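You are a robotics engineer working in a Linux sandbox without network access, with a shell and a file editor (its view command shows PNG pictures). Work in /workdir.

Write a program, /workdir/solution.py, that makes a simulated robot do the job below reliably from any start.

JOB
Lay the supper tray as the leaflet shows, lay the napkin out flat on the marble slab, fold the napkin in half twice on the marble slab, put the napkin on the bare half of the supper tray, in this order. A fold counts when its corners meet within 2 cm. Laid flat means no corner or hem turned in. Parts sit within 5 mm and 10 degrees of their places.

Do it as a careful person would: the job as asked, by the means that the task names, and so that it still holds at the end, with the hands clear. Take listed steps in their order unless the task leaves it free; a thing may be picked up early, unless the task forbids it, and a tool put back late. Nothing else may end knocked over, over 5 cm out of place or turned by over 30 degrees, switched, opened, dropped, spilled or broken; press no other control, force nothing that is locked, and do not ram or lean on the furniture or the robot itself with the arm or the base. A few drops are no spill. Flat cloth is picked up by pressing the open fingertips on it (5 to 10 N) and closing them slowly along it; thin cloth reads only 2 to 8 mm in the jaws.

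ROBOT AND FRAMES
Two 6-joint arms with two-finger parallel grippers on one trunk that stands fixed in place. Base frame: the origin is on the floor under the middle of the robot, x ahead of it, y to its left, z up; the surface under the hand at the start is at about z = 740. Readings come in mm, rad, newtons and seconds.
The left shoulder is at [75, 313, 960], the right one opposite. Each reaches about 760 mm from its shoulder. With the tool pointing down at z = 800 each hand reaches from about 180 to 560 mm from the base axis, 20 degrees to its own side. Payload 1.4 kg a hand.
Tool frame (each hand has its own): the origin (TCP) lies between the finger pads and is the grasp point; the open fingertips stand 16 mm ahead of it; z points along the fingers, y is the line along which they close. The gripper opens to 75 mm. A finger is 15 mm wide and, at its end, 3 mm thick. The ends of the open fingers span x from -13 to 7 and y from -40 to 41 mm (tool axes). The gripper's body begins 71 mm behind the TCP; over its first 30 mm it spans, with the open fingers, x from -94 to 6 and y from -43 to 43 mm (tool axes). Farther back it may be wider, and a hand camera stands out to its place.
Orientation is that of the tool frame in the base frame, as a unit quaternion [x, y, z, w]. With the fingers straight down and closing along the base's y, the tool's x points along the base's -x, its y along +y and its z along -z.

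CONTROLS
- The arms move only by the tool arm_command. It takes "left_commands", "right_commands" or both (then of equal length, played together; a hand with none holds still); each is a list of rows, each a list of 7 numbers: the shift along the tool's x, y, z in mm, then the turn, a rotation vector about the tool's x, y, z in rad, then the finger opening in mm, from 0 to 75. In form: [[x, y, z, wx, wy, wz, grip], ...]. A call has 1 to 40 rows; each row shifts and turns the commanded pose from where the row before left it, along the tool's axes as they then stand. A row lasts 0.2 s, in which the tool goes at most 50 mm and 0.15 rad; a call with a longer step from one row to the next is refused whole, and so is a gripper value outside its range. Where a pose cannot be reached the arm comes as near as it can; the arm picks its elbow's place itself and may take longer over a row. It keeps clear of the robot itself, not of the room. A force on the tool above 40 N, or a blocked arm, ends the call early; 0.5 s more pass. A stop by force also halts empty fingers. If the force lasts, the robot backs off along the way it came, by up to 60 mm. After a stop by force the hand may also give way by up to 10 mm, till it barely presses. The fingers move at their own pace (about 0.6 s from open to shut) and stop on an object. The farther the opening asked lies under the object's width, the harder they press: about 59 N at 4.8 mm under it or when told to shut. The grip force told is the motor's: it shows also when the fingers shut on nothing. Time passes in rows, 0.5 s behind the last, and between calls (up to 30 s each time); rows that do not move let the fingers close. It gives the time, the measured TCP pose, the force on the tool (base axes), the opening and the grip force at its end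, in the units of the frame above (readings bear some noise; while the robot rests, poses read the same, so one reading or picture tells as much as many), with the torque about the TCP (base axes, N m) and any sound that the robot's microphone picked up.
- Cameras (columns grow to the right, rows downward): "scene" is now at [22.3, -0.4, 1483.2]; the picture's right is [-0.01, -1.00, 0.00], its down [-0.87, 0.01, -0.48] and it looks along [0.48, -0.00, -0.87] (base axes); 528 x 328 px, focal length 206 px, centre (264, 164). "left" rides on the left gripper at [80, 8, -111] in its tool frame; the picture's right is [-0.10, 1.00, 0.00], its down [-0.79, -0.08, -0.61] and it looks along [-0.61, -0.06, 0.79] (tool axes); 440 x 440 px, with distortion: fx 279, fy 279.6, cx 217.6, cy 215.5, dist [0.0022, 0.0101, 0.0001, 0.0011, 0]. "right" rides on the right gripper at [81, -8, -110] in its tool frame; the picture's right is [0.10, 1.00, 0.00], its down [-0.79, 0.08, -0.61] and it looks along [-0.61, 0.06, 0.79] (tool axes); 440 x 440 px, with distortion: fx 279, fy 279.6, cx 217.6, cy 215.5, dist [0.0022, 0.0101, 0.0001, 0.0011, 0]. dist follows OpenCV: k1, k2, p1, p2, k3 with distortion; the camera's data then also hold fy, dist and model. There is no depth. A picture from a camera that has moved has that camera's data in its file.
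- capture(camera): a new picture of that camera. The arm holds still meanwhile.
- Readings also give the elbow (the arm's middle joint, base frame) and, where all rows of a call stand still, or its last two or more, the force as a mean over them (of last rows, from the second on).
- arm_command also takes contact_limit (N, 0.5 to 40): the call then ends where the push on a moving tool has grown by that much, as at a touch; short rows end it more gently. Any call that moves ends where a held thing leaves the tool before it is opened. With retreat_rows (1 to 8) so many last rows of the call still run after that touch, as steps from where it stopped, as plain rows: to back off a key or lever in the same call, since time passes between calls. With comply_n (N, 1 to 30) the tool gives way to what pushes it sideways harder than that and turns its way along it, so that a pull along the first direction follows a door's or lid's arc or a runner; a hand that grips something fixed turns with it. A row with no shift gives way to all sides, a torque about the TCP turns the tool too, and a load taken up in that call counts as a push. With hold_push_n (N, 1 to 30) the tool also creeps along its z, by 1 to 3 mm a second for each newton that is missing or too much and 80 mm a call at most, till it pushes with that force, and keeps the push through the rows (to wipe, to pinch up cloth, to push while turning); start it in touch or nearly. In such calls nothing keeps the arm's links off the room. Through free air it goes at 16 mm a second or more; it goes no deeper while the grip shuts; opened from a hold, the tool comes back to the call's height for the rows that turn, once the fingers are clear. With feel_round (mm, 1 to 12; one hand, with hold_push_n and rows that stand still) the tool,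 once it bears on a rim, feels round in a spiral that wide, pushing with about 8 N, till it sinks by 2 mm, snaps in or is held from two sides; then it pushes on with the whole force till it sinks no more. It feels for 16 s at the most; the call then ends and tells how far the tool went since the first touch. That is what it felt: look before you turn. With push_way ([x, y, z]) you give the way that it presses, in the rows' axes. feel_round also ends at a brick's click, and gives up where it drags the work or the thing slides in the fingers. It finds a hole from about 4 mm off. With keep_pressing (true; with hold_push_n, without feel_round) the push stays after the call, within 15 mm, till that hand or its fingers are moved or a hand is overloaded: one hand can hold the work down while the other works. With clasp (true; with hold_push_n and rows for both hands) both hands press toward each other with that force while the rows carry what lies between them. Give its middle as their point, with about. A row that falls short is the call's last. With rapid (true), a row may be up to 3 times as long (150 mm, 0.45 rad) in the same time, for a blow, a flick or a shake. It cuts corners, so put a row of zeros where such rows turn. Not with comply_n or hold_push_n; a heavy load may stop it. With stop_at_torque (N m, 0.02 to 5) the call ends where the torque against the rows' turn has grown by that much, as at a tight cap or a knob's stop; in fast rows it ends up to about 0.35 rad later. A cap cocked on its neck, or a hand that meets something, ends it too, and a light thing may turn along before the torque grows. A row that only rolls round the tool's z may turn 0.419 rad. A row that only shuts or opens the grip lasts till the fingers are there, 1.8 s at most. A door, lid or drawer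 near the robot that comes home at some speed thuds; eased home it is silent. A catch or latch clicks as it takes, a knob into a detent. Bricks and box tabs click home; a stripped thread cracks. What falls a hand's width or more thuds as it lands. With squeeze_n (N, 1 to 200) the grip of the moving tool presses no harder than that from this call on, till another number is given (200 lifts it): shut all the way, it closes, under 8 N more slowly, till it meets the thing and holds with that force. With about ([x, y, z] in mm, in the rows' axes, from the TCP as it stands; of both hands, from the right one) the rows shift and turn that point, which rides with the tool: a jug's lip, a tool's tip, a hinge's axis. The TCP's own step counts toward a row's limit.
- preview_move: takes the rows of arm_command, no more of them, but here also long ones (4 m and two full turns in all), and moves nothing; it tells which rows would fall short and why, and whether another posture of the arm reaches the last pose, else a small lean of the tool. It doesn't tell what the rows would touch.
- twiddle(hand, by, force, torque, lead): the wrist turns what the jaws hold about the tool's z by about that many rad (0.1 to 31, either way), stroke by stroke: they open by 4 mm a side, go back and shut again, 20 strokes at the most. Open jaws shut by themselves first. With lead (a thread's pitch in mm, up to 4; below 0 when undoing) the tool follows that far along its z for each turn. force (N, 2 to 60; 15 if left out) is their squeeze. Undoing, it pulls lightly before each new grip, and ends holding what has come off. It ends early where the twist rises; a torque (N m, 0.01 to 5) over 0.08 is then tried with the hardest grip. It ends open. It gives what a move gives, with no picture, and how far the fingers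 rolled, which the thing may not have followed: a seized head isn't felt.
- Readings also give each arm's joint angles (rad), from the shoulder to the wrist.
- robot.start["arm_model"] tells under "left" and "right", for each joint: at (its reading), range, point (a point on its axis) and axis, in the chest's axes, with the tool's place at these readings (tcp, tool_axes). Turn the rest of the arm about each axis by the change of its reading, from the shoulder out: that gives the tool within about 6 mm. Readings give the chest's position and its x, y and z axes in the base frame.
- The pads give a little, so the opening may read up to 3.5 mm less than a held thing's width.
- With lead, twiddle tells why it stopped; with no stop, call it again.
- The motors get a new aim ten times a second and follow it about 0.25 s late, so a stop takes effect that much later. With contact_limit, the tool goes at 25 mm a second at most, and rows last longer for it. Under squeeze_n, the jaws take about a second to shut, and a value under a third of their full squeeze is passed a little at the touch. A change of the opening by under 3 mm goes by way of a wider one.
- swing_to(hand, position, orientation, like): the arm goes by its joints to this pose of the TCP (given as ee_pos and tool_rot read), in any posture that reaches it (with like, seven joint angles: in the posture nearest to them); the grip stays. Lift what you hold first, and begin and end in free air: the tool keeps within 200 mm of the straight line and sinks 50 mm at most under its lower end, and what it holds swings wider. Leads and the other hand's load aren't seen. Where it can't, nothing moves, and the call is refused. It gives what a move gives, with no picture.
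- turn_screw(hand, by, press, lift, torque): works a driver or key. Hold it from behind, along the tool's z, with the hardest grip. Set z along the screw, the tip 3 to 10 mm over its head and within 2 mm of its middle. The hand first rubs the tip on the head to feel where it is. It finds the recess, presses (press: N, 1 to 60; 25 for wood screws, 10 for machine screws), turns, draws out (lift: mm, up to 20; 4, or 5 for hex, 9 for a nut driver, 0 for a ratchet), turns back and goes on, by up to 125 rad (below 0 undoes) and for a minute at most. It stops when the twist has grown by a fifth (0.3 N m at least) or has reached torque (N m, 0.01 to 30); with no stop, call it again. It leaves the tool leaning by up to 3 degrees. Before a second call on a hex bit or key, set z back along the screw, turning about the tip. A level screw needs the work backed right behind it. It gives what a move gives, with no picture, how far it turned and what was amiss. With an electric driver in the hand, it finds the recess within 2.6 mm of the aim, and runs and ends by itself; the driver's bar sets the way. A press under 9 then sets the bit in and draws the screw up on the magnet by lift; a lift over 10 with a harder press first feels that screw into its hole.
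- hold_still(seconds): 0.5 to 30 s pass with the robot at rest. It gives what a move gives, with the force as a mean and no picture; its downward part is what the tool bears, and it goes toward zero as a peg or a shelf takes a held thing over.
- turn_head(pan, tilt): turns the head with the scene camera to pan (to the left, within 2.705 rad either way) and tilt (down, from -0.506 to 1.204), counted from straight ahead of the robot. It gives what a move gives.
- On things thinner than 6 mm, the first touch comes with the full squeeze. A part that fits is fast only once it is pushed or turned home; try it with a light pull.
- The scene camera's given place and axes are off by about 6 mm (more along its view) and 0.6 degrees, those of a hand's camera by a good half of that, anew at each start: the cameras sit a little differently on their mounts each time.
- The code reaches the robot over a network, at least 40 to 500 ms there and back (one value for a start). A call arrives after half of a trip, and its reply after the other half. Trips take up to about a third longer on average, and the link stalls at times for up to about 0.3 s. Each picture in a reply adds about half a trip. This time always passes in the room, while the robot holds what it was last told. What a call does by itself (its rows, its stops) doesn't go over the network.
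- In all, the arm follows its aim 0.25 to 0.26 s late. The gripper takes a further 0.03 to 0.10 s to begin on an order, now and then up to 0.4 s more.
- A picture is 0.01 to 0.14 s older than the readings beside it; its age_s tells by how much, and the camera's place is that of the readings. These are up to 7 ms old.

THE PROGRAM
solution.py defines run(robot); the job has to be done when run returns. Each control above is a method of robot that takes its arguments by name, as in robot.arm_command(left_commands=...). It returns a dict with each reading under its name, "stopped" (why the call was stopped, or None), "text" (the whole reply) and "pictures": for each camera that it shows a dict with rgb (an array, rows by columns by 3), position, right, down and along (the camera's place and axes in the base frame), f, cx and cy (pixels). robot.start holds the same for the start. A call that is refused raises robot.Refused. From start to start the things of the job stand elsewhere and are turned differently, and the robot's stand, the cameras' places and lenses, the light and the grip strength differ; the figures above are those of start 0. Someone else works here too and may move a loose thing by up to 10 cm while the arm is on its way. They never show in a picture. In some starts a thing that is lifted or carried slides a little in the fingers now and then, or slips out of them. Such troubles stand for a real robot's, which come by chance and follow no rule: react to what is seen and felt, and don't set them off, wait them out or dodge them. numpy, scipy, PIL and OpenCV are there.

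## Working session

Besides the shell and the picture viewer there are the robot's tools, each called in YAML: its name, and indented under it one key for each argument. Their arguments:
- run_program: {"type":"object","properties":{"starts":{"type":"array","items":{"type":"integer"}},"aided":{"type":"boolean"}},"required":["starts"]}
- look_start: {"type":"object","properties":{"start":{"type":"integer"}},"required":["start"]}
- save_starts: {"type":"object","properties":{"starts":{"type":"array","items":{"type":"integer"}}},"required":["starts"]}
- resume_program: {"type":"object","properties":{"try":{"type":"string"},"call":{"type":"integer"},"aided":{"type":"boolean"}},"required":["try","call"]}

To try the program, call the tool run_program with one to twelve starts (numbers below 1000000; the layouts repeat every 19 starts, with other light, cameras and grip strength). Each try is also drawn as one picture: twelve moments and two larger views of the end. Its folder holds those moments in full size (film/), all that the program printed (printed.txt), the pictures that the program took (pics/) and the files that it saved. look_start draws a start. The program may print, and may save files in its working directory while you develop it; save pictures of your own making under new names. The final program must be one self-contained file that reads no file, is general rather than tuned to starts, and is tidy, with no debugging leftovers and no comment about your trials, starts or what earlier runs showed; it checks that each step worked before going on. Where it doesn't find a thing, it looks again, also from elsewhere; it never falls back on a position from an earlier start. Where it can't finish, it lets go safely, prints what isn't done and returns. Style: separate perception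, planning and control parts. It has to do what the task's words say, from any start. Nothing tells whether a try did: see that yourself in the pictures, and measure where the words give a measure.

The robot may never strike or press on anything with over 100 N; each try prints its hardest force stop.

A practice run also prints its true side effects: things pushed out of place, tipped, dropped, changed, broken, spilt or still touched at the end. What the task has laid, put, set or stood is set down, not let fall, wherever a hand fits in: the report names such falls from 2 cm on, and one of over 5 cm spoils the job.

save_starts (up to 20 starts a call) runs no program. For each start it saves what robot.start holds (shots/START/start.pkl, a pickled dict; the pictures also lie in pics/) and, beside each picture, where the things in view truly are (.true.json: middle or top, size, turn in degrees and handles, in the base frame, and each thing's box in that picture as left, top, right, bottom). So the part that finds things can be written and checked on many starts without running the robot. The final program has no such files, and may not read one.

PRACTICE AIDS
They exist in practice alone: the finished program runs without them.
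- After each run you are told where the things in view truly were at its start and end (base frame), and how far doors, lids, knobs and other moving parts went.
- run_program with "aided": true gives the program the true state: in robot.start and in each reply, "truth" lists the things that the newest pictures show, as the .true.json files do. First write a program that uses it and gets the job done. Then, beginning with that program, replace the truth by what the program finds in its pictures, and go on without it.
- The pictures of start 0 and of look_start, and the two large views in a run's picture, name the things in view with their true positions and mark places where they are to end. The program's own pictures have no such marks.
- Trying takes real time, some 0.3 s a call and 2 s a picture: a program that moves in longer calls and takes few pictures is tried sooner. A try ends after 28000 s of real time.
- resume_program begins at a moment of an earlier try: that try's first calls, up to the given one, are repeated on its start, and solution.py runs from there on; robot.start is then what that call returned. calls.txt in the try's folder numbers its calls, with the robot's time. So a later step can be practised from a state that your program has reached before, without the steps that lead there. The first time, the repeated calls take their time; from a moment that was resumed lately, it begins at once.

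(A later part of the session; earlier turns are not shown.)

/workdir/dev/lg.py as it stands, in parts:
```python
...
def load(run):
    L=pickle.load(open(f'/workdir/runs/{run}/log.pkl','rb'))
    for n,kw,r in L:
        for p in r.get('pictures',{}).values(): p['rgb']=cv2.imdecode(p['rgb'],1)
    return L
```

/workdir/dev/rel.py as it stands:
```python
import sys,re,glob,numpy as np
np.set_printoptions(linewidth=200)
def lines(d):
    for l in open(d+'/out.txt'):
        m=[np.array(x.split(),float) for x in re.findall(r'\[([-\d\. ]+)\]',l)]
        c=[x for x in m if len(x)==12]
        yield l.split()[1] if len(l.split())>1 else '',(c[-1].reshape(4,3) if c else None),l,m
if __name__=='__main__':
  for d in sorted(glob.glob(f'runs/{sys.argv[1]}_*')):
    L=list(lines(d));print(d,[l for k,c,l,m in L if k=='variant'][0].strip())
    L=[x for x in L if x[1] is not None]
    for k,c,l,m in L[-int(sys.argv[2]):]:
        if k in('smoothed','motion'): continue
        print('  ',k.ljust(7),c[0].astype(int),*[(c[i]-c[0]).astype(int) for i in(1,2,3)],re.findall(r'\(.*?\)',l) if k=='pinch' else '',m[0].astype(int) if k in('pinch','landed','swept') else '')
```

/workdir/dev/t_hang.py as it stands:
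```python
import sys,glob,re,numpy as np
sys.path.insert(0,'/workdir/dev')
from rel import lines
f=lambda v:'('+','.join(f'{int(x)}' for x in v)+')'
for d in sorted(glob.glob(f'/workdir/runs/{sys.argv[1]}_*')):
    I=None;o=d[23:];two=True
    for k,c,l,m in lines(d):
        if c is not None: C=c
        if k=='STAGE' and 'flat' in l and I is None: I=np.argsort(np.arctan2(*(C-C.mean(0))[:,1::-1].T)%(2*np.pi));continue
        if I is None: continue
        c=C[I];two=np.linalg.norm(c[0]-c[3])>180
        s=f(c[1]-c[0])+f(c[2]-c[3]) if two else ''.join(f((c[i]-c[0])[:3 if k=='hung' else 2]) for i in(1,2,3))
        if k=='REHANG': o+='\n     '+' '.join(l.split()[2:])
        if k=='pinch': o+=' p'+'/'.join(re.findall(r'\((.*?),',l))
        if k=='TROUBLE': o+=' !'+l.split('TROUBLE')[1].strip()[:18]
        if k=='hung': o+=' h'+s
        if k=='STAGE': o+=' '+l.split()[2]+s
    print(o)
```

```bash
cd /workdir; cat dev/t_fan.py; python3 dev/t_fan.py 042 044 047 048; python3 dev/t_hang.py 048
```

```text
import sys,glob,re,numpy as np
sys.path.insert(0,'/workdir/dev')
from rel import lines
def fan(c,mid):
    r=c[:,:2].mean(0)-mid;r/=np.linalg.norm(r);t=(c[:,:2]-c[0,:2])@[-r[1],r[0]];q=(c[:,:2]-c[0,:2])@r
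    return [t[1],t[3]-t[2],(t[2]+t[3]-t[1])/2,q[1],q[2],q[3],np.linalg.norm(c[:,None]-c,axis=2).max()]
R=[]
for n in sys.argv[1:]:
  for d in sorted(glob.glob(f'/workdir/runs/{n}_*')):
    I=None;e={}
    for k,c,l,m in lines(d):
        if c is not None: C=c
        if k=='STAGE' and 'flat' in l and I is None: I=np.argsort(np.arctan2(*(C-C.mean(0))[:,1::-1].T)%(2*np.pi));continue
        if I is None: continue
        c=C[I]
        if k=='LOOK' and 'fold2' not in e: e['prev']=e.get('last');e['last']=c
        if k=='pinch' and 'fold2' not in e: e['p']=float(re.findall(r'\((.*?),',l)[0])
        if k=='STAGE': e.setdefault(l.split()[2],c)
    if 'ironed' not in e: continue
    c=e['prev'];y=(c[0]-c[3])[:2];y/=np.linalg.norm(y);x=np.array([y[1],-y[0]]);mid=lambda c:c[:,:2].mean(0)-70*(x+y)
    a=[(c[1]-c[0])[:2]@(y-x)/2**.5,(c[2]-c[3])[:2]@(x+y)/2**.5]
    R.append((d[14:17]+d[23:],a+[e['p']*10]+fan(e['fold2'],mid(e['fold2']))+fan(e['ironed'],mid(e['ironed']))+(fan(e['tray'],mid(e['tray'])) if 'tray' in e and 'even2' not in e else [np.nan]*7)))
print('        tB  tCD  op |fold2 tB tDC  m  qB qC qD max| ironed | tray')
for nm,a in sorted(R,key=lambda r:r[1][1]): print(nm.ljust(6),''.join(f'{v:4.0f}'+' |'*(i in(2,9,16)) for i,v in enumerate(a)).replace('nan','   '))
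        tB  tCD  op |fold2 tB tDC  m  qB qC qD max| ironed | tray
042125  -29 -73  18 | -21 -51  -3   3-197 -19 204 | -18 -29   4  12-184   2 198 |                            
048387   -1 -25  22 |  -3 -29 -28 -14 -15 -11  45 |  -3 -36 -25 -13  -9 -10  45 |                            
048364   10 -24  23 |  11 -36 -21 -12 -12 -10  44 |  10 -38 -21 -11 -12  -8  45 |                            
048369    5 -21  28 |   3 -27  21  -8 -25 -19  46 |   2 -29  20  -8 -24 -10  45 |                            
047330    9  -9  23 |   9 -26  -3  -7  -9 -18  27 |   8 -27  -4  -7  -9 -12  28 |                            
048350    1  -8  24 |   1 -22   1  -1  -8 -13  24 |   0 -21  -6   0   3   2  24 |                            
047331    7  -8  24 |   6 -21   4 -10 -13 -12  25 |   7 -23   4 -11 -10  -8  24 |                            
047311   -4  -7  23 |  -7  -3 -14   1 -11  -8  27 |  -8 -13 -15   1  -4  -5  30 |                            
042132    7  -6  25 |   9  -3   2  -7  -8  -7  20 |   7  -2   3  -7  -2  -2  11 |   8  -9  -3  -6  -7 -18  19
047293    2  -4  22 |   2 -30 -12   0   0 -41  51 |   2 -26 -13   1   3 -13  31 |                            
047325    1  -4  20 |  -0 -28  -9   1  -1 -33  43 |   1 -28 -11   1   2 -22  37 |                            
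044255   -7  -3  19 | -12 -28 -16  -5  -2 -18  40 | -13 -28 -18  -5   2 -16  41 | -13 -31 -18  -5  -5 -25  47
042123  -13  -3  22 | -16  -7  -7   1  10 -93 104 | -15  -5  -5  -0  10-103 113 | -16 -17 -16  -3   2-108 113
047288   -7  -2  22 | -14  -5 -15   2 -91 -80  98 | -14 -14 -13   3 -34 -20  51 |                            
044231    2  -1  27 |   0  -3   8   4   2 -11  17 |   0  -5   7   4   3   1  10 |   2  -9   1   3  -3  -5   9
042115   15   1  20 |  15 -12  -5  -6   3   0  20 |  16 -16  -8  -6   3   4  25 |  14 -12 -11  -6   3   2  25
042126    4   3  35 |   4  -4   3   0   1   0   7 |   4  -4   2   0   2   3   6 |   2 -12  -4  -1  -0  -5  13
047287  -14   4  22 | -13 -17   3  -5 -11 -24  41 | -11  -2   2  -4  -8 -14  26 |                            
044216   13   6  22 |  10 -22   6  -7 -12 -17  25 |   9 -25   6  -7  -7 -13  25 |   9 -31   5  -9 -13 -15  31
042114   21   6  23 |  19 -45 -25  -7   5 -63  89 |  20 -11 -32  -8  -5 -76  87 |  15 -28 -38 -12  -9 -81  97
044254   12   6  31 |   9  -2   0   5   4   1  10 |   9  -2   0   5   6   3  10 |   9  -3  -2   3   3   2   9
042119    6   6  23 |   5   6   2   2   4  -5  15 |   5   4  -1   0   7  -1  11 |   3  -5  -8  -2   5  -8  14
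044274   -1   7  38 |  -1  -1   4   2   1 -10  16 |  -1  -0   4   2   2  -3   8 |   2  -5   2   1  -1  -9  11
044230   15   7  25 |  13   3   4   1   4  -6  16 |  13  -0  -2   2   8   0  13 |  11   0  -5  -1   1  -3  11
044236   17   8  31 |  17  -3  14  -5  -7 -15  28 |  18  -1  13  -4  -5  -9  24 |  17  -6  10  -9 -11 -15  24
044211   11   9  27 |   8  -0  -1  -4  -0 -26  27 |  10  -1  -6  -5   1 -26  28 |   8  -5  -7  -5   4 -13  18
048345    9   9  22 |   8   3   5   1   1  -8  14 |   7  -1   2   2   2  -1   7 |                            
044235   11   9  38 |  10   9  13   0  -1 -21  34 |   9  -3   9   1   2  -6  22 |   7  -2   5   0   2  -5  20
044273    4  10  30 |   5   8   2   3  -1 -13  23 |   5   5   1   4   2  -4  11 |   6 -10  -7   1  -1 -13  22
047306   -6  11  29 |  -6  -1   5   3  -0  -6  15 |  -6  -3   6   3   2  -4  11 |                            
044217   -4  12  29 |  -4   9  -1   2  -7 -13  24 |  -3   2   1   1  -1  -5  11 |  -3  -2  -4   2  -1  -7  11
042129   15  12  23 |  15 -13   2  -0  -2 -17  23 |  14 -15  -0  -1   3 -11  21 |  13 -16  -2  -2   0  -9  19
048344    8  14  22 |   7  -9   7   2 -16 -18  24 |   8  -5  -1   1  -1  -4   9 |                            
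047326  -19  14  22 | -16   4 -16  10 -42 -71  84 | -15  -1  -1   9   9   0  20 |                            
047292   -7  15  24 |  -9 -12  20   8   9 -20  45 |  -9 -11  23   8  10   4  33 |                            
042130   16  16  19 |  13  -4  17   1 -13 -26  36 |  13  -4  13   0  -8 -15  23 |  13  -9  11   1  -6 -14  23
048382    5  16  24 |   5  16   8   7   4  -3  18 |   5   7   4   6   5   4  11 |                            
048388    6  17  32 |   6   3   7  -2  -2 -14  21 |   4   6   8  -3  -2  -6  14 |                            
042118    7  20  31 |   6  14  11   7   6 -10  27 |   6  11  11   7   7  -1  23 |   5   7   6   5   5  -2  16
048383  -17  29  24 | -15  17  -4  17  21   5  32 | -14   2  -4  16  31  21  33 |                            
048363   21  29  24 |  19   4  -7  -3  -1 -33  40 |  17  -1  -7  -3   5  -3  17 |                            
048349    6  31  21 |   5 -11  26  -9  -3 -69  73 |   4  13  16  -9 -13 -35  43 |                            
047312    1  34  23 |   1  24  -3   3  -1 -18  35 |  -0  17  -4   2   4 -12  25 |                            
042120   11  35  26 |  12  28  -4   0  -1 -24  41 |  14  35  -7   1   2  -8  38 |  14  25 -10   1   7  -9  32
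344 p1.5/1.8 fold1(-5,7,0)(8,11,0) p2.2 fold2(-4,6)(-22,-3)(-16,-10) ironed(-5,6)(-5,3)(-3,-3)
     72 26 2.5 1 p2.4 h(6,4,-1)(2,17,2)(-26,25,21) hang(-4,6)(-5,6)(-27,-19)
     corner 40 2.5 1 p2.2 h(-12,8,-8)(-19,23,4)(1,30,24) hang(-13,11)(-16,28)(-22,14)
     72 36 2.5 1 p3.1 h(-5,-8,14)(11,5,15)(9,-5,39) hang(-3,-19)(6,-5)(9,-29)
     85 31 2.5 0 p2.4 h(-4,-22,1)(5,-7,4)(8,-52,17) hang(-5,-24)(4,-10)(8,-52)
345 p1.6/1.9 fold1(-5,8,2)(5,8,9) p2.2 fold2(-5,6)(-5,6)(-13,1) ironed(-4,6)(-3,6)(-5,3)
     72 36 2.5 1 p2.8 h(-7,6,-7)(-11,8,-4)(-26,18,10) hang(-8,8)(-7,6)(-22,-3)
     85 31 2.5 0 p7.8 h(-9,7,0)(-7,5,0)(-15,-8,5) hang(-8,7)(-6,5)(-16,-11)
     72 26 2.5 1 p7.8 h(-7,-64,-19)(-18,-54,-18)(-26,2,11) hang(-10,-32)(-15,-35)(-24,-8)
349 p1.6/2.1 fold1(5,2,0)(14,1,9)
     two 30 1.5 1 p8.5/2.1 h(17,-13,16)(22,3,-6) hang(-10,1,1)(-4,-1,-1)
     two 26 1.5 0 p2.1/2.1 h(-11,1,1)(-4,-4,0) hang(-10,-1,1)(-9,-9,-3)
     two 22 1.5 1 p2.1/1.8 h(0,-2,15)(49,2,12) hang(-11,1,1)(55,-26,5) p1.8 !the fingers hold o p2.1 fold2(-10,0)(-20,28)(-71,-15) ironed(-10,-1)(-17,3)(-43,3)
     corner 40 2.5 1 p2.1 h(-12,12,-5)(-61,69,-2)(-36,61,15) hang(-8,17)(-81,82)(-59,46)
350 p1.6/1.6 fold1(-1,1,1)(-4,-8,3) p2.4 fold2(-1,0)(-14,4)(-3,-16) ironed(0,0)(-1,5)(13,-11)
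     72 26 2.5 1 p2.3 h(-5,2,-2)(-2,17,-1)(10,14,24) hang(-1,3)(-4,3)(12,-16)
     corner 40 2.5 1 p2.5 h(0,3,-4)(8,21,8)(17,2,15) hang(1,6)(-11,8)(-3,-13)
     72 36 2.5 1 p2.5 h(-8,10,0)(-1,25,18)(5,22,37) hang(-7,4)(-5,-4)(2,-24)
     85 31 2.5 0 p2.0 h(-8,3,2)(-9,1,9)(1,-24,1) hang(-8,4)(-8,0)(2,-31)
363 p1.8/1.8 fold1(16,-6,-2)(15,8,-1)
     two 30 1.5 1 p2.4/2.1 h(0,0,-2)(33,2,-16) hang(0,5,0)(28,8,7)
     two 26 1.5 0 p2.4/2.1 h(-4,5,0)(55,3,-2) hang(-11,8,0)(27,12,5)
     two 22 1.5 1 p2.1/1.8 h(-5,17,23)(35,-1,-38) hang(-18,11,1)(28,14,6) p2.4 fold2(-16,10)(-1,-1)(-25,-22) ironed(-15,9)(2,5)(-3,-2)
     72 26 2.5 1 p2.1 h(-11,10,-5)(4,29,3)(4,31,27) hang(-17,9)(-7,6)(0,-13)
     corner 40 2.5 1 p2.1 h(-40,14,-15)(-59,24,1)(-7,29,18) hang(-51,-7)(-66,27)(-20,-4)
364 p1.6/1.8 fold1(5,2,1)(-2,-3,1)
     two 26 1.5 0 p9.7/2.1 h(-3,-3,1)(-15,-13,-9) hang(-4,-4,0)(-20,-12,-4)
     two 22 1.5 1 p2.3/1.8 h(9,-2,12)(23,-12,26) hang(-5,-5,-1)(-23,-17,-5)
     two 30 1.5 1 p2.3/2.1 h(-2,3,24)(10,-7,24) hang(-15,-2,-3)(-25,-10,-3) p2.3 fold2(-16,-2)(-10,-7)(19,-29) ironed(-15,-2)(-10,-7)(21,-29)
     corner 40 2.5 1 p2.3 h(-18,18,10)(-1,18,16)(25,-12,14) hang(-21,12)(-16,-1)(16,-28)
     72 36 2.5 1 p2.3 h(-15,-3,-4)(-16,4,2)(9,-6,32) hang(-16,3)(-17,-1)(6,-30)
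368 p1.7/1.7 fold1(-75,2,8)(30,25,-6)
     two 22 1.5 1 p1.7/1.4 h(-3,-2,-11)(3,-9,-14) hang(2,2,2)(15,-5,5)
     two 30 1.5 1 p2.2/2.2 h(3,-11,4)(42,-28,13) hang(0,-6,5)(5,-13,3)
     two 26 1.5 0 p2.0/2.2 h(3,-12,4)(1,-12,-3) hang(-2,-8,4)(-2,-15,3) p2.5
369 p1.8/1.8 fold1(-5,12,0)(10,4,1)
     two 26 1.5 0 p7.5/2.2 h(-6,12,0)(8,4,0) hang(-9,15,-1)(6,4,0)
     two 22 1.5 1 p2.0/2.2 h(3,18,19)(0,3,-3) hang(-13,14,-2)(6,4,-1)
     two 30 1.5 1 p2.5/2.5 h(-3,1,13)(10,-10,50) hang(-9,-2,-2)(-19,-10,-2) p2.8 fold2(-8,-3)(-43,9)(-20,-6) ironed(-7,-4)(-42,9)(-12,-2)
     72 36 2.5 1 p2.8 h(-3,28,11)(-30,46,7)(13,36,51) hang(-4,33)(-24,55)(23,22)
     85 31 2.5 0 p2.2 h(4,46,0)(-18,57,1)(19,8,0) hang(-7,46)(-30,49)(18,19)
382 p1.7/1.7 fold1(1,9,0)(11,12,-2) p2.4 fold2(1,8)(1,4)(-15,10) ironed(0,8)(1,6)(-5,10)
     corner 40 2.5 1 p2.4 h(8,10,-9)(0,26,-6)(9,40,-4) hang(28,18)(25,29)(19,34)
     72 36 2.5 1 p2.7 h(15,-1,-21)(-2,2,-45)(0,15,-8) hang(13,25)(4,56)(3,28)
383 p1.8/1.6 fold1(22,-1,1)(23,18,-10) p2.4 fold2(22,3)(29,3)(6,2) ironed(21,3)(29,16)(21,10)
     corner 40 2.5 1 p2.4 h(-16,14,-13)(-21,35,-15)(-19,45,1) hang(-19,19)(-12,51)(-24,39)
     72 36 2.5 1 p2.4 h(-16,2,-19)(-2,29,-32)(-13,26,-20) hang(-27,19)(-9,43)(-18,31)
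     85 31 2.5 0 p2.2 h(-33,24,-4)(-18,52,4)(-19,31,2) hang(-34,30)(-16,54)(-11,19)
387 p1.6/1.6 fold1(-1,2,0)(7,4,5)
     two 22 1.5 1 p2.2/1.9 h(4,5,20)(39,4,-1) hang(-12,6,-3)(2,4,2)
     two 30 1.5 1 p2.6/8.0 h(7,-8,15)(15,0,19) hang(-12,-4,-2)(-17,-6,-5)
     two 26 1.5 0 p2.6/2.2 h(-5,-13,4)(-25,-15,-1) hang(-10,-11,-1)(-22,-13,-8) p2.2 fold2(-8,-12)(0,-21)(24,-38) ironed(-7,-12)(0,-12)(25,-38)
     72 26 2.5 1 p2.6 h(-15,8,8)(4,30,11)(33,-1,55) hang(-15,17)(2,24)(27,-24)
     corner 40 2.5 1 p1.9 h(-10,-6,21)(-21,-1,24)(25,27,36) hang(-24,-3)(-55,-2)(-7,-9)
388 p1.8/1.8 fold1(-5,3,2)(13,11,-2) p3.2 fold2(-6,3)(-8,5)(-18,-1) ironed(-5,1)(-6,4)(-13,5)
     85 31 2.5 0 p7.2 h(-5,1,0)(-6,2,1)(-10,-7,3) hang(-5,1)(-6,3)(-11,-9)
     72 26 2.5 1 p2.2 h(-8,15,-5)(-11,24,-3)(-20,29,20) hang(-18,9)(-22,9)(-16,-14)
     corner 40 2.5 1 p2.0 h(-26,29,-13)(-53,43,8)(-30,71,16) hang(-28,23)(-62,12)(-60,28)
```

```bash
cd /workdir; cat dev/x_hang.py; d=$(ls -d runs/043* | head -1); grep -n "def turn_back" -A32 $d/solution.py; cat dev/sv.py
```

```text
n=ticket()
NapkinWork.even_up=lambda *a:0
def rehang(s,kind,bite,dip,full):
    hands,N=s.hands,s.napkin
    arms=hands.both if kind=='two' else [hands.left]
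    P('REHANG',kind,bite,dip,full)
    if kind=='corner':
        fr=N.frame();inward=unit(fr[2]-fr[0]);hems=[(fr[0],inward)];L=175
    else:
        hems=[N.hem_point(*t) for t in ([(3,0,18),(0,3,18)] if kind=='two' else [(0,1,kind)])];inward=unit(sum(h[1] for h in hems));L=120
    wishes=[(p+(bite/2-8)*i,i,None) for p,i in hems]
    starts,held=hands.pinch(arms,hands.plan_touches(arms,wishes,pinch_track(bite+16,bite/2+4,dip)),9)
    ends=starts+TAUT*np.linspace(1,-1,len(arms))[:,None]*(len(arms)-1)*np.cross(UP,inward)
    go=lambda *path:hands.carry(arms,[[(e+d*inward+z*UP,a) for e,a in zip(ends,held)] for d,z in path],12)
    if full: go((0,25),(25,.7*L),(.7*L,L+30),(L+40,L+30))
    else: go((0,25),(20,.55*L),(.45*L,.8*L))
    arms[0].look();plog('hung',tp(arms))
    if full: go((L+38,L+8),(L-23,L-16),(L/2-10,L/2),(0,12))
    else: go((.25*L,.6*L),(-25,12))
    hands.let_go(arms,-inward,12 if kind=='two' else 17,34)
    s.look(N.middle,(95,165 if kind=='two' else 95));P('STAGE hang')
def run(robot):
    H,W=setup(robot);P('variant',n)
    def until(step,k):
        for _ in range(3):
            if W.attempt(step): return
            W.look(W.napkin.middle)
    try:
        W.lay_flat();until(W.fold_away,1)
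        if n%2:
            for k in range(3):
                if np.abs(W.napkin.sides()-[146,288,146,288]).max()<35: until(lambda:rehang(W,'two',*[(22,1.5,1),(30,1.5,1),(26,1.5,0)][(n//2+k)%3]),1)
        if np.abs(W.napkin.sides()-[146,288,146,288]).max()<25:
            until(W.fold_leftward,2)
            for k in range(2 if n%2 else 4):
                if np.abs(W.napkin.sides()-146).max()<35: until(lambda:rehang(W,*[(72,26,2.5,1),('corner',40,2.5,1),(72,36,2.5,1),(85,31,2.5,0)][(n//2+k)%4]),2)
    finally: quiet(H)
2213:    def turn_back(self):
2214-        """Takes the top right corner of the halved napkin back toward the robot; the outer finger passes over the lower hem."""
2215-        hands, arms, napkin = self.hands, [self.hands.left], self.napkin
2216-        (start,), (held,) = hands.pinch(arms, self.plan_hems([(1, 0, 22)], [None], pinch_track(40, 13, self.V['undip'])))
2217-        back = napkin.frame()[0] - napkin.frame()[1]
2218-        hands.glide(arms, [15 * UP, 0.3 * back + 80 * UP], 10)
2219-        plog('lifted')  #D
2220-        if not napkin.still_lies(hands.left.look(), 1):
2221-            hands.carry(arms, [[(start + 12 * UP, held)]], 10)
2222-            raise Trouble("both layers came up")
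2223-        end = np.maximum(start + 1.7 * back, [235, -np.inf, 0])
2224-        hands.carry(arms, [[(point, held)] for point in (start + 0.8 * back + 170 * UP, end + 150 * UP, end + 20 * UP)], 15)
2225-        hands.glide(arms, [30 * UP, 80 * UP], 10, [15, 30, 45])
2226-
2227-    def move_to_tray(self):
2228-        """Takes the folded napkin by its closed corner and draws it over the tray's rim."""
2229-        hands, arms, frame, bare = self.hands, [self.hands.left], self.napkin.frame(), self.tray.point([-56, 11, 0])
2230-        inward, ahead = unit(frame[2] - frame[0]), way(-0.75 * np.pi)
2231-        wish = frame[0] + 13 * inward, inward, (bare, heading(-ahead), 0)
2232-        (start,), (held,) = hands.pinch(arms, hands.plan_touches(arms, [wish], pinch_track(48, 24, 2), 10))
2233-        held = about(UP, wrap(heading(-ahead) - heading(inward))) @ held
2234-        goal = at_height(bare + 73 * ahead, TABLE_Z)
2235-        path = [start + [0, -20, 40], goal - 55 * ahead + [0, 140, 46], goal - 55 * ahead + 46 * UP, goal + 20 * UP]
2236-        hands.carry(arms, [[(point, held)] for point in path if point[1] < start[1] or point is path[-1]], 12)
2237-        hands.let_go(arms, ahead, 19, 30)
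2238-
2239-    def fold_neatly(self, step, times):
2240-        """Tries a fold for as long as the napkin lies ready for it; tells whether it came out well."""
2241-        for _ in range(3):
2242-            if self.attempt(step):
2243-                return self.napkin.is_folded(times)
2244-            if not (self.look().is_spread() if times == 1 else self.look(self.napkin.middle).is_folded(1)):
2245-                break
# sv.py NNN stage[:k] half_x half_y zoom cols [starts] : overviews at a stage with true corners
from cache import *
n,st=sys.argv[1:3];hx,hy=map(int,sys.argv[3:5]);z=float(sys.argv[5]);ims=[]
for r in runs(n):
    if sys.argv[7:] and r[9:] not in sys.argv[7:]: continue
    if not os.path.exists(f'/workdir/runs/{r}/log.pkl'): continue
    A=overviews(r);fl=[o for o in A if o['stage']=='flat']
    if not fl: continue
    C=fl[0]['C'];I=np.argsort(S.heading(C-C.mean(0))%(2*np.pi));N=napkin(fl[0]);W=np.array([N.weave.place(c) for c in N.weave.corners])
    off=((W[2]-C[I[0]])+(W[0]-C[I[2]]))/2;off[2]=0
    for s in st.split(','):
        O=[o for o in A if o['stage']==s.split(':')[0]]
        if not O: continue
        o=O[int((s+':0').split(':')[1])];im=cv2.imdecode(o['rgb'],1);im=cv2.resize(top(im[260-hx:260+hx,260-hy:260+hy]),None,fx=z,fy=z,interpolation=cv2.INTER_CUBIC)
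        for nm,c,col in zip('ABCD',o['C'][I],[(0,0,255),(0,160,0),(0,0,0),(255,0,255)]):
            c=c+off;e=o['eye'][0];c=e+(c-e)*(o['m'][2]+3-e[2])/(c[2]-e[2]);p=tuple(np.int32((np.array([hx,hy])-(c-o['m'])[:2])[::-1]*z).tolist());cv2.circle(im,p,2,col,-1);cv2.putText(im,nm,(p[0]+2,p[1]-2),0,.35,col)
        cv2.putText(im,r[9:],(3,im.shape[0]-4),0,.5,(0,0,255));ims.append(im)
save(ims,int(sys.argv[6]))
```

```bash
cd /workdir; for d in runs/044_* runs/048_*; do echo $d $(grep -B1 "STAGE fold1" $d/out.txt | head -1 | awk '{print $NF}') $(grep -B1 "STAGE flat" $d/out.txt | head -1 | awk '{print $NF}') $(grep -B1 "STAGE ironed" $d/out.txt | head -1 | awk '{print $NF}'); done; cat runs/048_start382/out.txt | cut -c1-170 | head -60; python3 -c "
import pickle
L=pickle.load(open('runs/048_start382/log.pkl','rb'))
for l in L[::-1]:
    t=[t for t in l[2].get('truth') or [] if t['name']=='napkin']
    if t: print(t);break
"
```

```text
runs/044_start211 767.0 759.0 779.0
runs/044_start212 762.0 759.0
runs/044_start216 755.0 757.0 769.0
runs/044_start217 761.0 755.0 778.0
runs/044_start230 762.0 756.0 764.0
runs/044_start231 762.0 761.0 779.0
runs/044_start235 756.0 757.0 760.0
runs/044_start236 756.0 755.0 767.0
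runs/044_start254 762.0 757.0 768.0
runs/044_start255 760.0 758.0 775.0
runs/044_start273 762.0 754.0 769.0
runs/044_start274 762.0 756.0 768.0
runs/048_start344 761.0 756.0 770.0
runs/048_start345 756.0 756.0 758.0
runs/048_start349 763.0 755.0 765.0
runs/048_start350 763.0 758.0 780.0
runs/048_start363 762.0 753.0 761.0
runs/048_start364 762.0 756.0 771.0
runs/048_start368 760.0 755.0
runs/048_start369 761.0 755.0 778.0
runs/048_start382 756.0 757.0 764.0
runs/048_start383 758.0 754.0 781.0
runs/048_start387 762.0 761.0 774.0
runs/048_start388 756.0 756.0 764.0
37 variant 10
42 LOOK 0.3 [206  44 231 213] 6  [353 391   1 363 266   1 297 211   1 220 359   1] 0.32 800.0
42 STEP draw_out
46 TROUBLE a hand was stopped ['stopped in row 19 (left hand): the held thing left the tool; the commanded pose is now the measured one', None]
46 landed [360 386   0] [-33] [ 1. -1.  1.] [375 370   0 364 267   1 296 208   1 219 360   1] 0.32 796.0
51 swept [384 419  11] [378 380   5 364 267   1 296 208   1 219 360   1] 0.34 796.0
56 LOOK 0.33 [227  43 237 218] 19  [378 380   5 364 267   1 296 208   1 219 360   1] 0.34 796.0
56 STEP centre
56 SLIDE [ 83.5 -32.    0. ]
62 smoothed [453 359   4 442 236   1 356 166   1 284 328   1] 0.38 783.0
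66 LOOK 0.37 [194 105 235 204] 37  [453 359   4 442 236   1 356 166   1 284 328   1] 0.38 783.0
66 STEP spread
75 pinch [(2.0, 106, -19), (1.7, 115, 24)] [291 325  13 356 195   9] [453 358   4 442 236   0 354 152  10 294 345   7] 0.39 783.0
82 landed [278 401  14 281 189  16] [90, 75] [-2. -9.  4.  1. 12.  6.] [540 430   1 519 148   1 275 148  15 289 419   6] 0.8 767.0
90 swept [244 409   9 239 176   5] [541 430   1 519 148   1 256 155   1 276 422   1] 0.87 758.0
96 LOOK 0.89 [255 282 294 264] 138 [13  4 11 18  6  3  5  4] [541 430   1 519 148   1 256 155   3 275 423   1] 0.87 758.0
96 STEP spread
105 pinch [(2.0, -12, 4), (1.4, -34, -9)] [503 182   9 250 181   5] [541 426   1 518 174  10 257 168  12 275 423   1] 0.89 763.0
109 landed [280 430  13 278 155  12] [82, 46] [ 0. -4.  3. -2.  3.  2.] [536 433   2 286 432  14 284 149  18 534 159  13] 0.88 767.0
115 swept [245 435  10 240 149   5] [536 433   2 259 432  17 254 141   1 533 159  13] 0.97 757.0
121 LOOK 0.99 [293 287 286 287] 144 [15 15  6 15  4  3  2  6] [536 433   2 263 432  18 254 141   1 533 159  13] 0.97 758.0
121 STEP iron_corners
126 smoothed [533 433   2 258 418  18 266 125   1 539 160  12] 0.96 758.0
132 smoothed [533 433   2 258 418  18 266 125   1 546 153  14] 0.96 758.0
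138 smoothed [533 434   2 253 418  17 266 125   1 546 153  14] 0.97 757.0
142 LOOK 0.98 [285 277 291 295] 144 [9 5 8 6 3 3 2 3] [533 434   2 253 418  17 266 125   1 546 153  14] 0.97 757.0
142 STAGE flat
142 SLIDE [20. 25.  0.]
148 smoothed [543 450   2 264 431  17 276 140   1 559 166  14] 0.98 757.0
152 LOOK 0.98 [287 282 289 291] 144 [8 4 8 7 4 4 2 4] [543 450   2 264 431  17 276 140   1 559 166  14] 0.98 757.0
161 pinch [(1.7, 94, 0), (1.7, 95, 39)] [271 421  12 289 174   8] [535 448   2 275 428  28 285 143   1 552 165  14] 0.92 768.0
164 watch [ 3  3 -1 12] [281 426 126 304 173 126] [453 433   2 286 431 141 303 143 118 467 151  14] 0.6 881.0
167 watch [2 3 2 0] [400 441  51 396 191  51] [456 433   2 405 446  67 401 158  41 466 151  14] 0.49 807.0
174 landed [436 438  16 428 187  19] -0.01 [459 433   2 440 444  31 428 153  14 467 151  13] 0.49 771.0
175 opened [459 433   1 460 443   1 464 155  14 466 151  14] 0.49 756.0
176 risen [459 433   1 460 443   1 464 155  13 466 151  14] 0.49 756.0
185 smoothed [454 437   1 455 446   1 477 166   8 466 154  10] 0.5 756.0
190 LOOK 0.48 [134 290 144 291] 72  [454 437   1 455 446   1 477 166   8 466 154  10] 0.5 756.0
190 STAGE fold1
196 pinch [(2.4, 1, 0)] [408 186  11] [453 434   1 453 442   1 466 190  45 452 174  34] 0.45 785.0
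198 watch [ 1 -3] [404 266  85] [453 434   1 453 442   1 467 288  94 447 259 107] 0.35 847.0
200 watch [-1  0] [393 378  51] [453 434   1 453 442   1 452 402  35 433 392  66] 0.26 821.0
204 landed [388 408  26] -0.82 [453 434   1 453 442   1 453 428  19 425 424  47] 0.25 803.0
205 opened [453 434   1 453 442   1 453 438  11 435 441  22] 0.24 795.0
206 risen [453 434   1 454 442   2 454 438   3 438 444   4] 0.25 769.0
210 LOOK 0.25 [155 139 141 147] 41  [453 434   1 454 442   2 454 438   3 438 444   4] 0.25 769.0
210 STAGE fold2
216 smoothed [454 437   1 454 445   1 455 443   2 449 447   2] 0.25 764.0
220 LOOK 0.25 [154 138 144 147] 41  [454 437   1 454 445   1 455 443   2 449 447   2] 0.25 764.0
220 STAGE ironed True
220 REHANG corner 40 2.5 1
226 pinch [(2.4, -44, 0)] [329 332  12] [453 427   1 453 434   1 454 433   2 448 437   2] 0.23 766.0
228 hung [477 484 209] [502 429  47 510 439  38 502 455  41 511 469  43] 0.11 962.0
229 landed [329 332  13] [-44] [1. 0. 1.] [446 381   1 474 399   1 470 410   1 468 416   1] 0.25 767.0
231 swept [306 308  17] [446 381   1 474 399   1 471 410   1 465 415   1] 0.27 767.0
236 LOOK 0.25 [152 144 146 149] 25  [446 381   1 474 399   1 471 410   1 465 415   1] 0.26 767.0
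236 STAGE hang
236 REHANG 72 36 2.5 1
242 pinch [(2.7, -8, 0)] [384 318  11] [444 391   1 464 410   1 460 418   1 454 416   4] 0.22 790.0
244 hung [407 477 153] [451 467  47 466 466  26 449 469   2 451 482  39] 0.08 919.0
[{'name': 'napkin', 'centre': [385.0, 360.0, 748.0], 'corners': [[320.0, 447.0, 755.0], [312.0, 295.0, 748.0], [439.0, 274.0, 753.0], [451.0, 452.0, 741.0]], 'top_z': 770.0, 'own_corners': [[447.0, 396.0, 741.0], [460.0, 421.0, 741.0], [451.0, 452.0, 741.0], [450.0, 424.0, 742.0]], 'lies_open': 0.29}]
```

```bash
cd /workdir; for d in runs/043_*; do if grep -q lifted $d/out.txt; then echo "== $d"; sed -n '/STAGE fold1/,$p' $d/out.txt | grep -v "watch\|opened\|risen\|swept\|smoothed\|landed" | cut -c1-150 | sed 's/  */ /g' | head -34; fi; done
```

```text
== runs/043_start154
169 STAGE fold1
175 pinch [(1.4, 3, 0)] [440 170 9] [445 419 1 451 425 4 462 164 7 437 145 11] 0.48 764.0
176 lifted [445 419 1 464 403 1 419 162 88 442 140 11] 0.47 833.0
183 LOOK 0.6 [265 281 102 323] 1 [433 403 1 422 249 1 269 150 9 437 125 11] 0.61 764.0
183 STEP spread
183 TROUBLE no two corners are within reach [None, None]
187 LOOK 0.6 [271 280 103 326] 1 [433 403 1 422 249 1 269 150 9 437 125 11] 0.61 764.0
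187 STEP spread
187 TROUBLE no two corners are within reach [None, None]
191 LOOK 0.6 [270 282 100 326] 1 [433 403 1 422 249 1 269 150 9 437 125 11] 0.61 764.0
191 STEP spread
191 TROUBLE no two corners are within reach [None, None]
195 LOOK 0.6 [271 282 100 325] 1 [433 403 1 422 249 1 269 150 9 437 125 11] 0.61 764.0
195 STEP spread
195 TROUBLE no two corners are within reach [None, None]
199 LOOK 0.6 [268 282 101 324] 1 [433 403 1 422 249 1 269 150 9 437 125 11] 0.61 764.0
199 STEP draw_out
205 pinch [(1.7, -28, 0)] [409 385 11] [419 376 2 431 269 2 281 166 8 447 144 11] 0.58 765.0
211 LOOK 0.59 [274 254 102 341] 1 [495 404 1 473 289 1 303 223 8 460 164 11] 0.59 764.0
211 STEP spread
220 pinch [(2.2, 42, 0), (2.2, 89, 14)] [408 425 11 259 219 5] [504 423 1 469 297 2 293 214 2 455 167 11] 0.53 777.0
234 AGAIN [-73.2 32. 0. ]
238 LOOK 0.56 [226 277 105 316] 1 [361 475 2 404 375 4 299 140 1 460 228 10] 0.57 762.0
238 STEP spread
246 pinch [(2.2, 88, 0), (2.5, 79, 5)] [274 421 12 268 158 10] [352 475 1 392 380 4 298 147 2 452 226 10] 0.51 779.0
260 AGAIN [-71.2 31.5 0. ]
264 LOOK 0.6 [224 283 121 316] 1 [371 482 2 396 377 6 301 132 4 460 220 10] 0.61 764.0
264 STEP spread
273 pinch [(2.2, 93, 0), (2.5, 82, 4)] [272 427 13 268 160 9] [362 485 3 389 380 6 299 143 1 455 223 10] 0.54 777.0
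285 AGAIN [-70.8 36.5 0. ]
289 LOOK 0.6 [232 279 114 317] 1 [370 487 3 397 384 7 296 137 1 464 228 10] 0.6 760.0
289 STEP draw_out
295 pinch [(2.2, -12, 0)] [355 463 10] [366 461 1 400 400 8 302 156 1 468 249 10] 0.57 763.0
301 LOOK 0.56 [238 241 115 316] 1 [490 407 1 472 347 8 275 180 1 462 188 10] 0.57 763.0
== runs/043_start160
178 STAGE fold1
184 pinch [(1.6, -9, 0)] [421 -11 12] [471 245 3 231 119 16 457 0 16 444 -19 12] 0.54 778.0
185 lifted [480 231 2 232 120 16 434 8 91 417 -14 91] 0.5 843.0
187 TROUBLE both layers came up [None, None]
195 LOOK 0.57 [ 84 311 297 251] 1 [480 230 3 232 119 17 464 -17 6 449 -50 1] 0.58 775.0
195 STEP spread
204 pinch [(1.9, -60, 15), (1.9, 94, 40)] [268 115 12 344 -11 13] [478 230 3 252 122 29 457 -20 6 445 -55 1] 0.55 774.0
221 LOOK 0.64 [130 285 237 303] 1 [498 196 5 240 285 11 391 45 6 372 -60 1] 0.65 768.0
221 STEP spread
230 pinch [(1.9, -62, 31), (1.9, 31, -11)] [283 11 17 369 -27 12] [498 193 5 240 274 11 388 27 2 370 -31 13] 0.6 775.0
247 LOOK 0.61 [277 227 279 145] 1 [532 44 3 548 268 11 332 92 7 256 72 1] 0.6 775.0
247 STEP spread
256 pinch [(2.2, -5, 14), (1.6, -50, -4)] [517 70 13 275 96 10] [534 67 21 547 264 4 332 94 16 270 92 12] 0.57 774.0
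275 LOOK 0.95 [292 283 272 284] 144 [11 6 7 9 5 3 2 12] [259 282 15 536 271 5 526 -22 6 241 6 15] 0.96 755.0
275 STAGE flat
285 LOOK 0.96 [304 282 269 284] 144 [12 5 8 13 5 4 3 14] [276 281 15 552 270 5 544 -22 6 260 5 15] 0.95 755.0
293 pinch [(1.6, -93, 4), (2.2, 85, 4)] [281 269 14 266 24 11] [284 281 28 543 258 5 521 -33 6 268 16 24] 0.89 770.0
308 SLID [-5. 3.2]
324 LOOK 0.5 [138 292 146 291] 82 [469 265 2 468 261 1 442 -34 4 460 -18 1] 0.5 755.0
324 OVER [-0.1 -3.7 13.8 3.1] True
324 STAGE fold1
330 pinch [(2.5, -7, 0)] [390 12 11] [469 260 2 469 256 1 439 -16 18 459 -5 31] 0.46 780.0
338 SLID [-0.7]
344 LOOK 0.25 [142 146 146 144] 35 [469 260 2 469 256 1 449 247 24 469 245 13] 0.26 765.0
344 STAGE fold2
354 LOOK 0.25 [142 144 147 146] 36 [471 260 2 472 256 1 458 262 9 473 247 10] 0.26 760.0
354 STAGE ironed True
360 pinch [(2.5, -48, 0)] [340 153 14] [470 252 2 471 248 1 459 255 7 472 239 10] 0.24 771.0
372 LOOK 0.22 [132 130 150 133] 44 [ 364 -151 10 364 -155 9 357 -151 19 366 -163 19] 0.26 774.0
372 STAGE tray [ 2.8 -13.2 -8. ] [132.7 130.8 150.3 133.5]
== runs/043_start179
169 STAGE fold1
175 pinch [(1.9, -13, 0)] [417 -9 10] [472 239 12 220 135 14 444 -11 22 437 -17 23] 0.54 781.0
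176 lifted [478 230 12 221 135 15 434 16 82 428 -17 103] 0.52 843.0
183 LOOK 0.5 [164 153 301 262] 42 [503 162 12 230 144 15 402 70 4 353 -58 12] 0.48 797.0
183 STEP spread
192 pinch [(1.6, -63, 10), (1.6, 126, 14)] [256 121 13 362 -34 10] [496 165 12 240 136 43 399 70 3 367 -46 24] 0.45 796.0
208 LOOK 0.48 [277 174 92 349] 1 [487 151 12 254 315 21 470 158 18 278 -33 13] 0.48 773.0
208 STEP spread
217 pinch [(2.4, 46, -19), (8.6, 26, -5)] [449 153 12 273 0 10] [468 165 17 263 318 20 467 164 22 276 -10 30] 0.45 773.0
235 LOOK 0.45 [358 163 110 262] 1 [251 287 12 528 264 21 245 288 1 252 12 10] 0.47 769.0
235 STEP spread
244 pinch [(1.9, -87, 4), (1.9, 89, 10)] [269 259 13 272 28 9] [259 289 22 520 268 21 256 279 21 275 22 26] 0.4 776.0
259 LOOK 0.44 [339 273 238 22] 3 [258 296 8 538 251 20 263 293 1 274 18 12] 0.44 768.0
259 STEP draw_out
265 pinch [(2.2, 52, 0)] [269 279 12] [279 285 21 526 262 19 255 300 1 267 27 12] 0.43 771.0
271 LOOK 0.42 [296 82 211 220] 21 [469 295 1 548 251 16 266 300 1 249 183 1] 0.4 778.0
271 STEP spread
280 pinch [(1.9, 90, -19), (2.4, 109, 20)] [284 269 12 291 136 9] [460 298 1 541 255 16 285 304 5 260 154 34] 0.35 777.0
295 LOOK 0.59 [257 192 296 162] 65 [507 35 13 547 226 8 260 256 1 257 128 2] 0.6 770.0
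295 STEP spread
304 pinch [(1.9, 89, -19), (2.2, 100, 20)] [278 227 14 283 80 10] [504 39 13 536 231 8 279 253 11 270 125 18] 0.57 775.0
321 LOOK 0.63 [251 194 301 201] 72 [521 42 12 545 244 8 259 254 1 299 124 2] 0.65 772.0
321 STEP spread
330 pinch [(1.9, -11, 14), (2.4, 62, 19)] [510 69 12 275 83 10] [510 65 11 543 245 8 251 250 1 322 119 23] 0.64 779.0
348 AGAIN [-52.5 -27.2 0. ]
352 LOOK 0.82 [215 296 285 271] 128 [264 279 4 523 185 1 403 -80 15 202 52 1] 0.84 767.0
352 STEP spread
362 pinch [(1.9, -120, 34), (1.9, -47, -14)] [384 -50 0 216 54 8] [267 278 4 523 173 1 379 -66 13 196 51 4] 0.81 762.0
378 LOOK 0.82 [258 272 234 278] 133 [506 65 13 454 319 9 258 282 14 271 9 22] 0.79 762.0
378 STEP turn_hem_out
391 LOOK 0.84 [266 274 229 290] 134 [507 64 13 453 319 9 254 287 14 243 8 26] 0.81 766.0
391 STEP turn_hem_out
405 LOOK 0.85 [261 278 251 275] 140 [ 1 21 1 12 7 14 5 14] [505 60 13 453 319 8 206 267 33 237 12 13] 0.83 773.0
405 STEP spread
== runs/043_start192
342 STAGE fold1
348 pinch [(8.0, -7, 0)] [371 177 9] [471 416 1 422 134 10 418 140 25 476 411 7] 0.48 774.0
357 SLID [-0.9]
363 AGAIN [ -2.2 -20.8 0. ]
367 LOOK 0.32 [165 219 141 143] 2 [471 416 1 472 220 1 460 419 17 476 411 9] 0.33 777.0
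367 STAGE fold2
380 LOOK 0.32 [173 227 138 142] 5 [486 438 1 493 241 2 475 441 13 489 433 9] 0.33 769.0
380 STAGE ironed False
380 NOT FOLDED
384 pinch [(2.2, -51, 0)] [348 345 10] [487 441 1 487 241 1 476 446 12 490 437 10] 0.3 771.0
396 LOOK 0.27 [149 209 120 146] 1 [306 118 28 410 -36 32 292 110 35 308 114 34] 0.31 777.0
396 STAGE tray [ 0.2 18.7 -8. ] [149.2 209.7 120.3 147. ]
== runs/043_start193
233 STAGE fold1
239 pinch [(1.9, -14, 0)] [410 185 10] [488 447 1 487 435 9 411 188 23 420 175 11] 0.5 763.0
240 lifted [488 446 1 487 419 9 368 195 104 420 174 11] 0.5 844.0
247 LOOK 0.64 [258 289 119 315] 1 [475 438 1 434 311 10 215 186 38 409 163 11] 0.64 778.0
247 STEP spread
247 TROUBLE no two corners are within reach [None, None]
251 LOOK 0.65 [259 289 116 318] 1 [475 438 1 434 311 10 215 186 38 409 163 11] 0.64 778.0
251 STEP spread
251 TROUBLE no two corners are within reach [None, None]
255 LOOK 0.65 [262 290 118 319] 1 [475 438 1 434 311 10 215 186 38 409 163 11] 0.64 778.0
255 STEP spread
255 TROUBLE no two corners are within reach [None, None]
259 LOOK 0.64 [258 289 114 315] 1 [475 438 1 434 311 10 215 186 38 409 163 11] 0.64 778.0
259 STEP spread
259 TROUBLE no two corners are within reach [None, None]
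263 LOOK 0.65 [260 290 118 317] 1 [475 438 1 434 311 10 215 186 38 409 163 11] 0.64 778.0
263 STEP spread
263 TROUBLE no two corners are within reach [None, None]
267 LOOK 0.64 [258 288 116 316] 1 [475 438 1 434 311 10 215 186 38 409 163 11] 0.64 778.0
267 STEP spread
267 TROUBLE no two corners are within reach [None, None]
271 LOOK 0.65 [262 291 117 319] 1 [475 438 1 434 311 10 215 186 38 409 163 11] 0.64 778.0
271 STEP spread
271 TROUBLE no two corners are within reach [None, None]
275 LOOK 0.64 [260 291 115 315] 1 [475 438 1 434 311 10 215 186 38 409 163 11] 0.64 778.0
275 STEP spread
275 TROUBLE no two corners are within reach [None, None]
279 LOOK 0.65 [263 290 116 322] 1 [475 438 1 434 311 10 215 186 38 409 163 11] 0.64 778.0
279 STEP spread
279 TROUBLE no two corners are within reach [None, None]
283 LOOK 0.65 [259 288 115 318] 1 [475 438 1 434 311 10 215 186 38 409 163 11] 0.64 778.0
283 STEP spread
283 TROUBLE no two corners are within reach [None, None]
287 LOOK 0.65 [261 290 116 321] 1 [475 438 1 434 311 10 215 186 38 409 163 11] 0.64 778.0
```

```bash
cd /workdir; for d in runs/048_* runs/044_start21* runs/042_start11*; do echo $d $(cat $d/printed.txt | tr '\n' ' ') $(tail -1 $d/calls.txt | cut -c1-60); done; awk 'NR%8==1' runs/048_start382/calls.txt | cut -c1-90; ls runs/048_start382 runs/048_start382/pics | head -30
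```

```text
runs/048_start344 real time 1335 cpu 30 MB 468 280 675.5 s arm_command
runs/048_start345 real time 1177 cpu 27 MB 483 244 581.7 s arm_command
runs/048_start349 real time 1418 cpu 30 MB 482 305 681.5 s arm_command
runs/048_start350 real time 1272 cpu 29 MB 486 261 609.3 s arm_command
runs/048_start363 real time 1512 cpu 34 MB 472 324 763.6 s arm_command
runs/048_start364 real time 1321 cpu 32 MB 480 288 657.0 s arm_command
runs/048_start368 225 515.0 s arm_command
runs/048_start369 real time 1511 cpu 32 MB 470 294 766.8 s arm_command
runs/048_start382 real time 1245 cpu 27 MB 472 256 665.4 s arm_command
runs/048_start383 real time 1323 cpu 27 MB 466 243 641.7 s arm_command
runs/048_start387 real time 1393 cpu 31 MB 455 284 628.1 s arm_command
runs/048_start388 real time 1009 cpu 25 MB 489 232 502.6 s arm_command
runs/044_start211 real time 1082 cpu 23 MB 472 205 469.2 s arm_command
runs/044_start212 CRASH Trouble('NOT FOLDED') real time 705 cpu 18 MB 444 165 375.4 s capture
runs/044_start216 real time 1048 cpu 24 MB 483 225 534.4 s arm_command
runs/044_start217 real time 992 cpu 23 MB 480 207 505.9 s arm_command
runs/042_start114 real time 1261 cpu 42 MB 492 393 816.5 s arm_command
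runs/042_start115 real time 1259 cpu 45 MB 543 391 870.9 s arm_command
runs/042_start118 real time 1814 cpu 72 MB 561 559 1317.9 s arm_command
runs/042_start119 real time 1208 cpu 42 MB 482 379 832.9 s arm_command
1 0.9 s swing_to
9 15.8 s capture
17 30.4 s capture
25 44.5 s capture
33 59.2 s capture
41 77.8 s arm_command
49 94.5 s arm_command
57 115.1 s arm_command
65 136.7 s arm_command
73 155.6 s arm_command
81 177.8 s arm_command
89 198.7 s arm_command
97 222.2 s arm_command
105 242.8 s arm_command
113 268.9 s arm_command
121 292.4 s capture
129 318.8 s arm_command
137 345.1 s arm_command
145 364.7 s arm_command
153 388.7 s arm_command
161 410.2 s arm_command
169 430.2 s arm_command
177 447.7 s arm_command
185 468.1 s arm_command
193 492.3 s arm_command
201 516.0 s arm_command
209 534.8 s arm_command
217 556.6 s arm_command
225 574.2 s arm_command
233 602.7 s arm_command
241 621.2 s arm_command
249 644.6 s arm_command
runs/048_start382:
calls.txt
film
film.png
log.pkl
out.txt
pics
printed.txt
solution.py

runs/048_start382/pics:
000_left.json
000_left.png
000_right.json
000_right.png
000_scene.json
000_scene.png
006_right.json
006_right.png
009_right.json
009_right.png
011_right.json
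011_right.png
014_right.json
014_right.png
016_right.json
016_right.png
019_right.json
019_right.png
021_right.json
```

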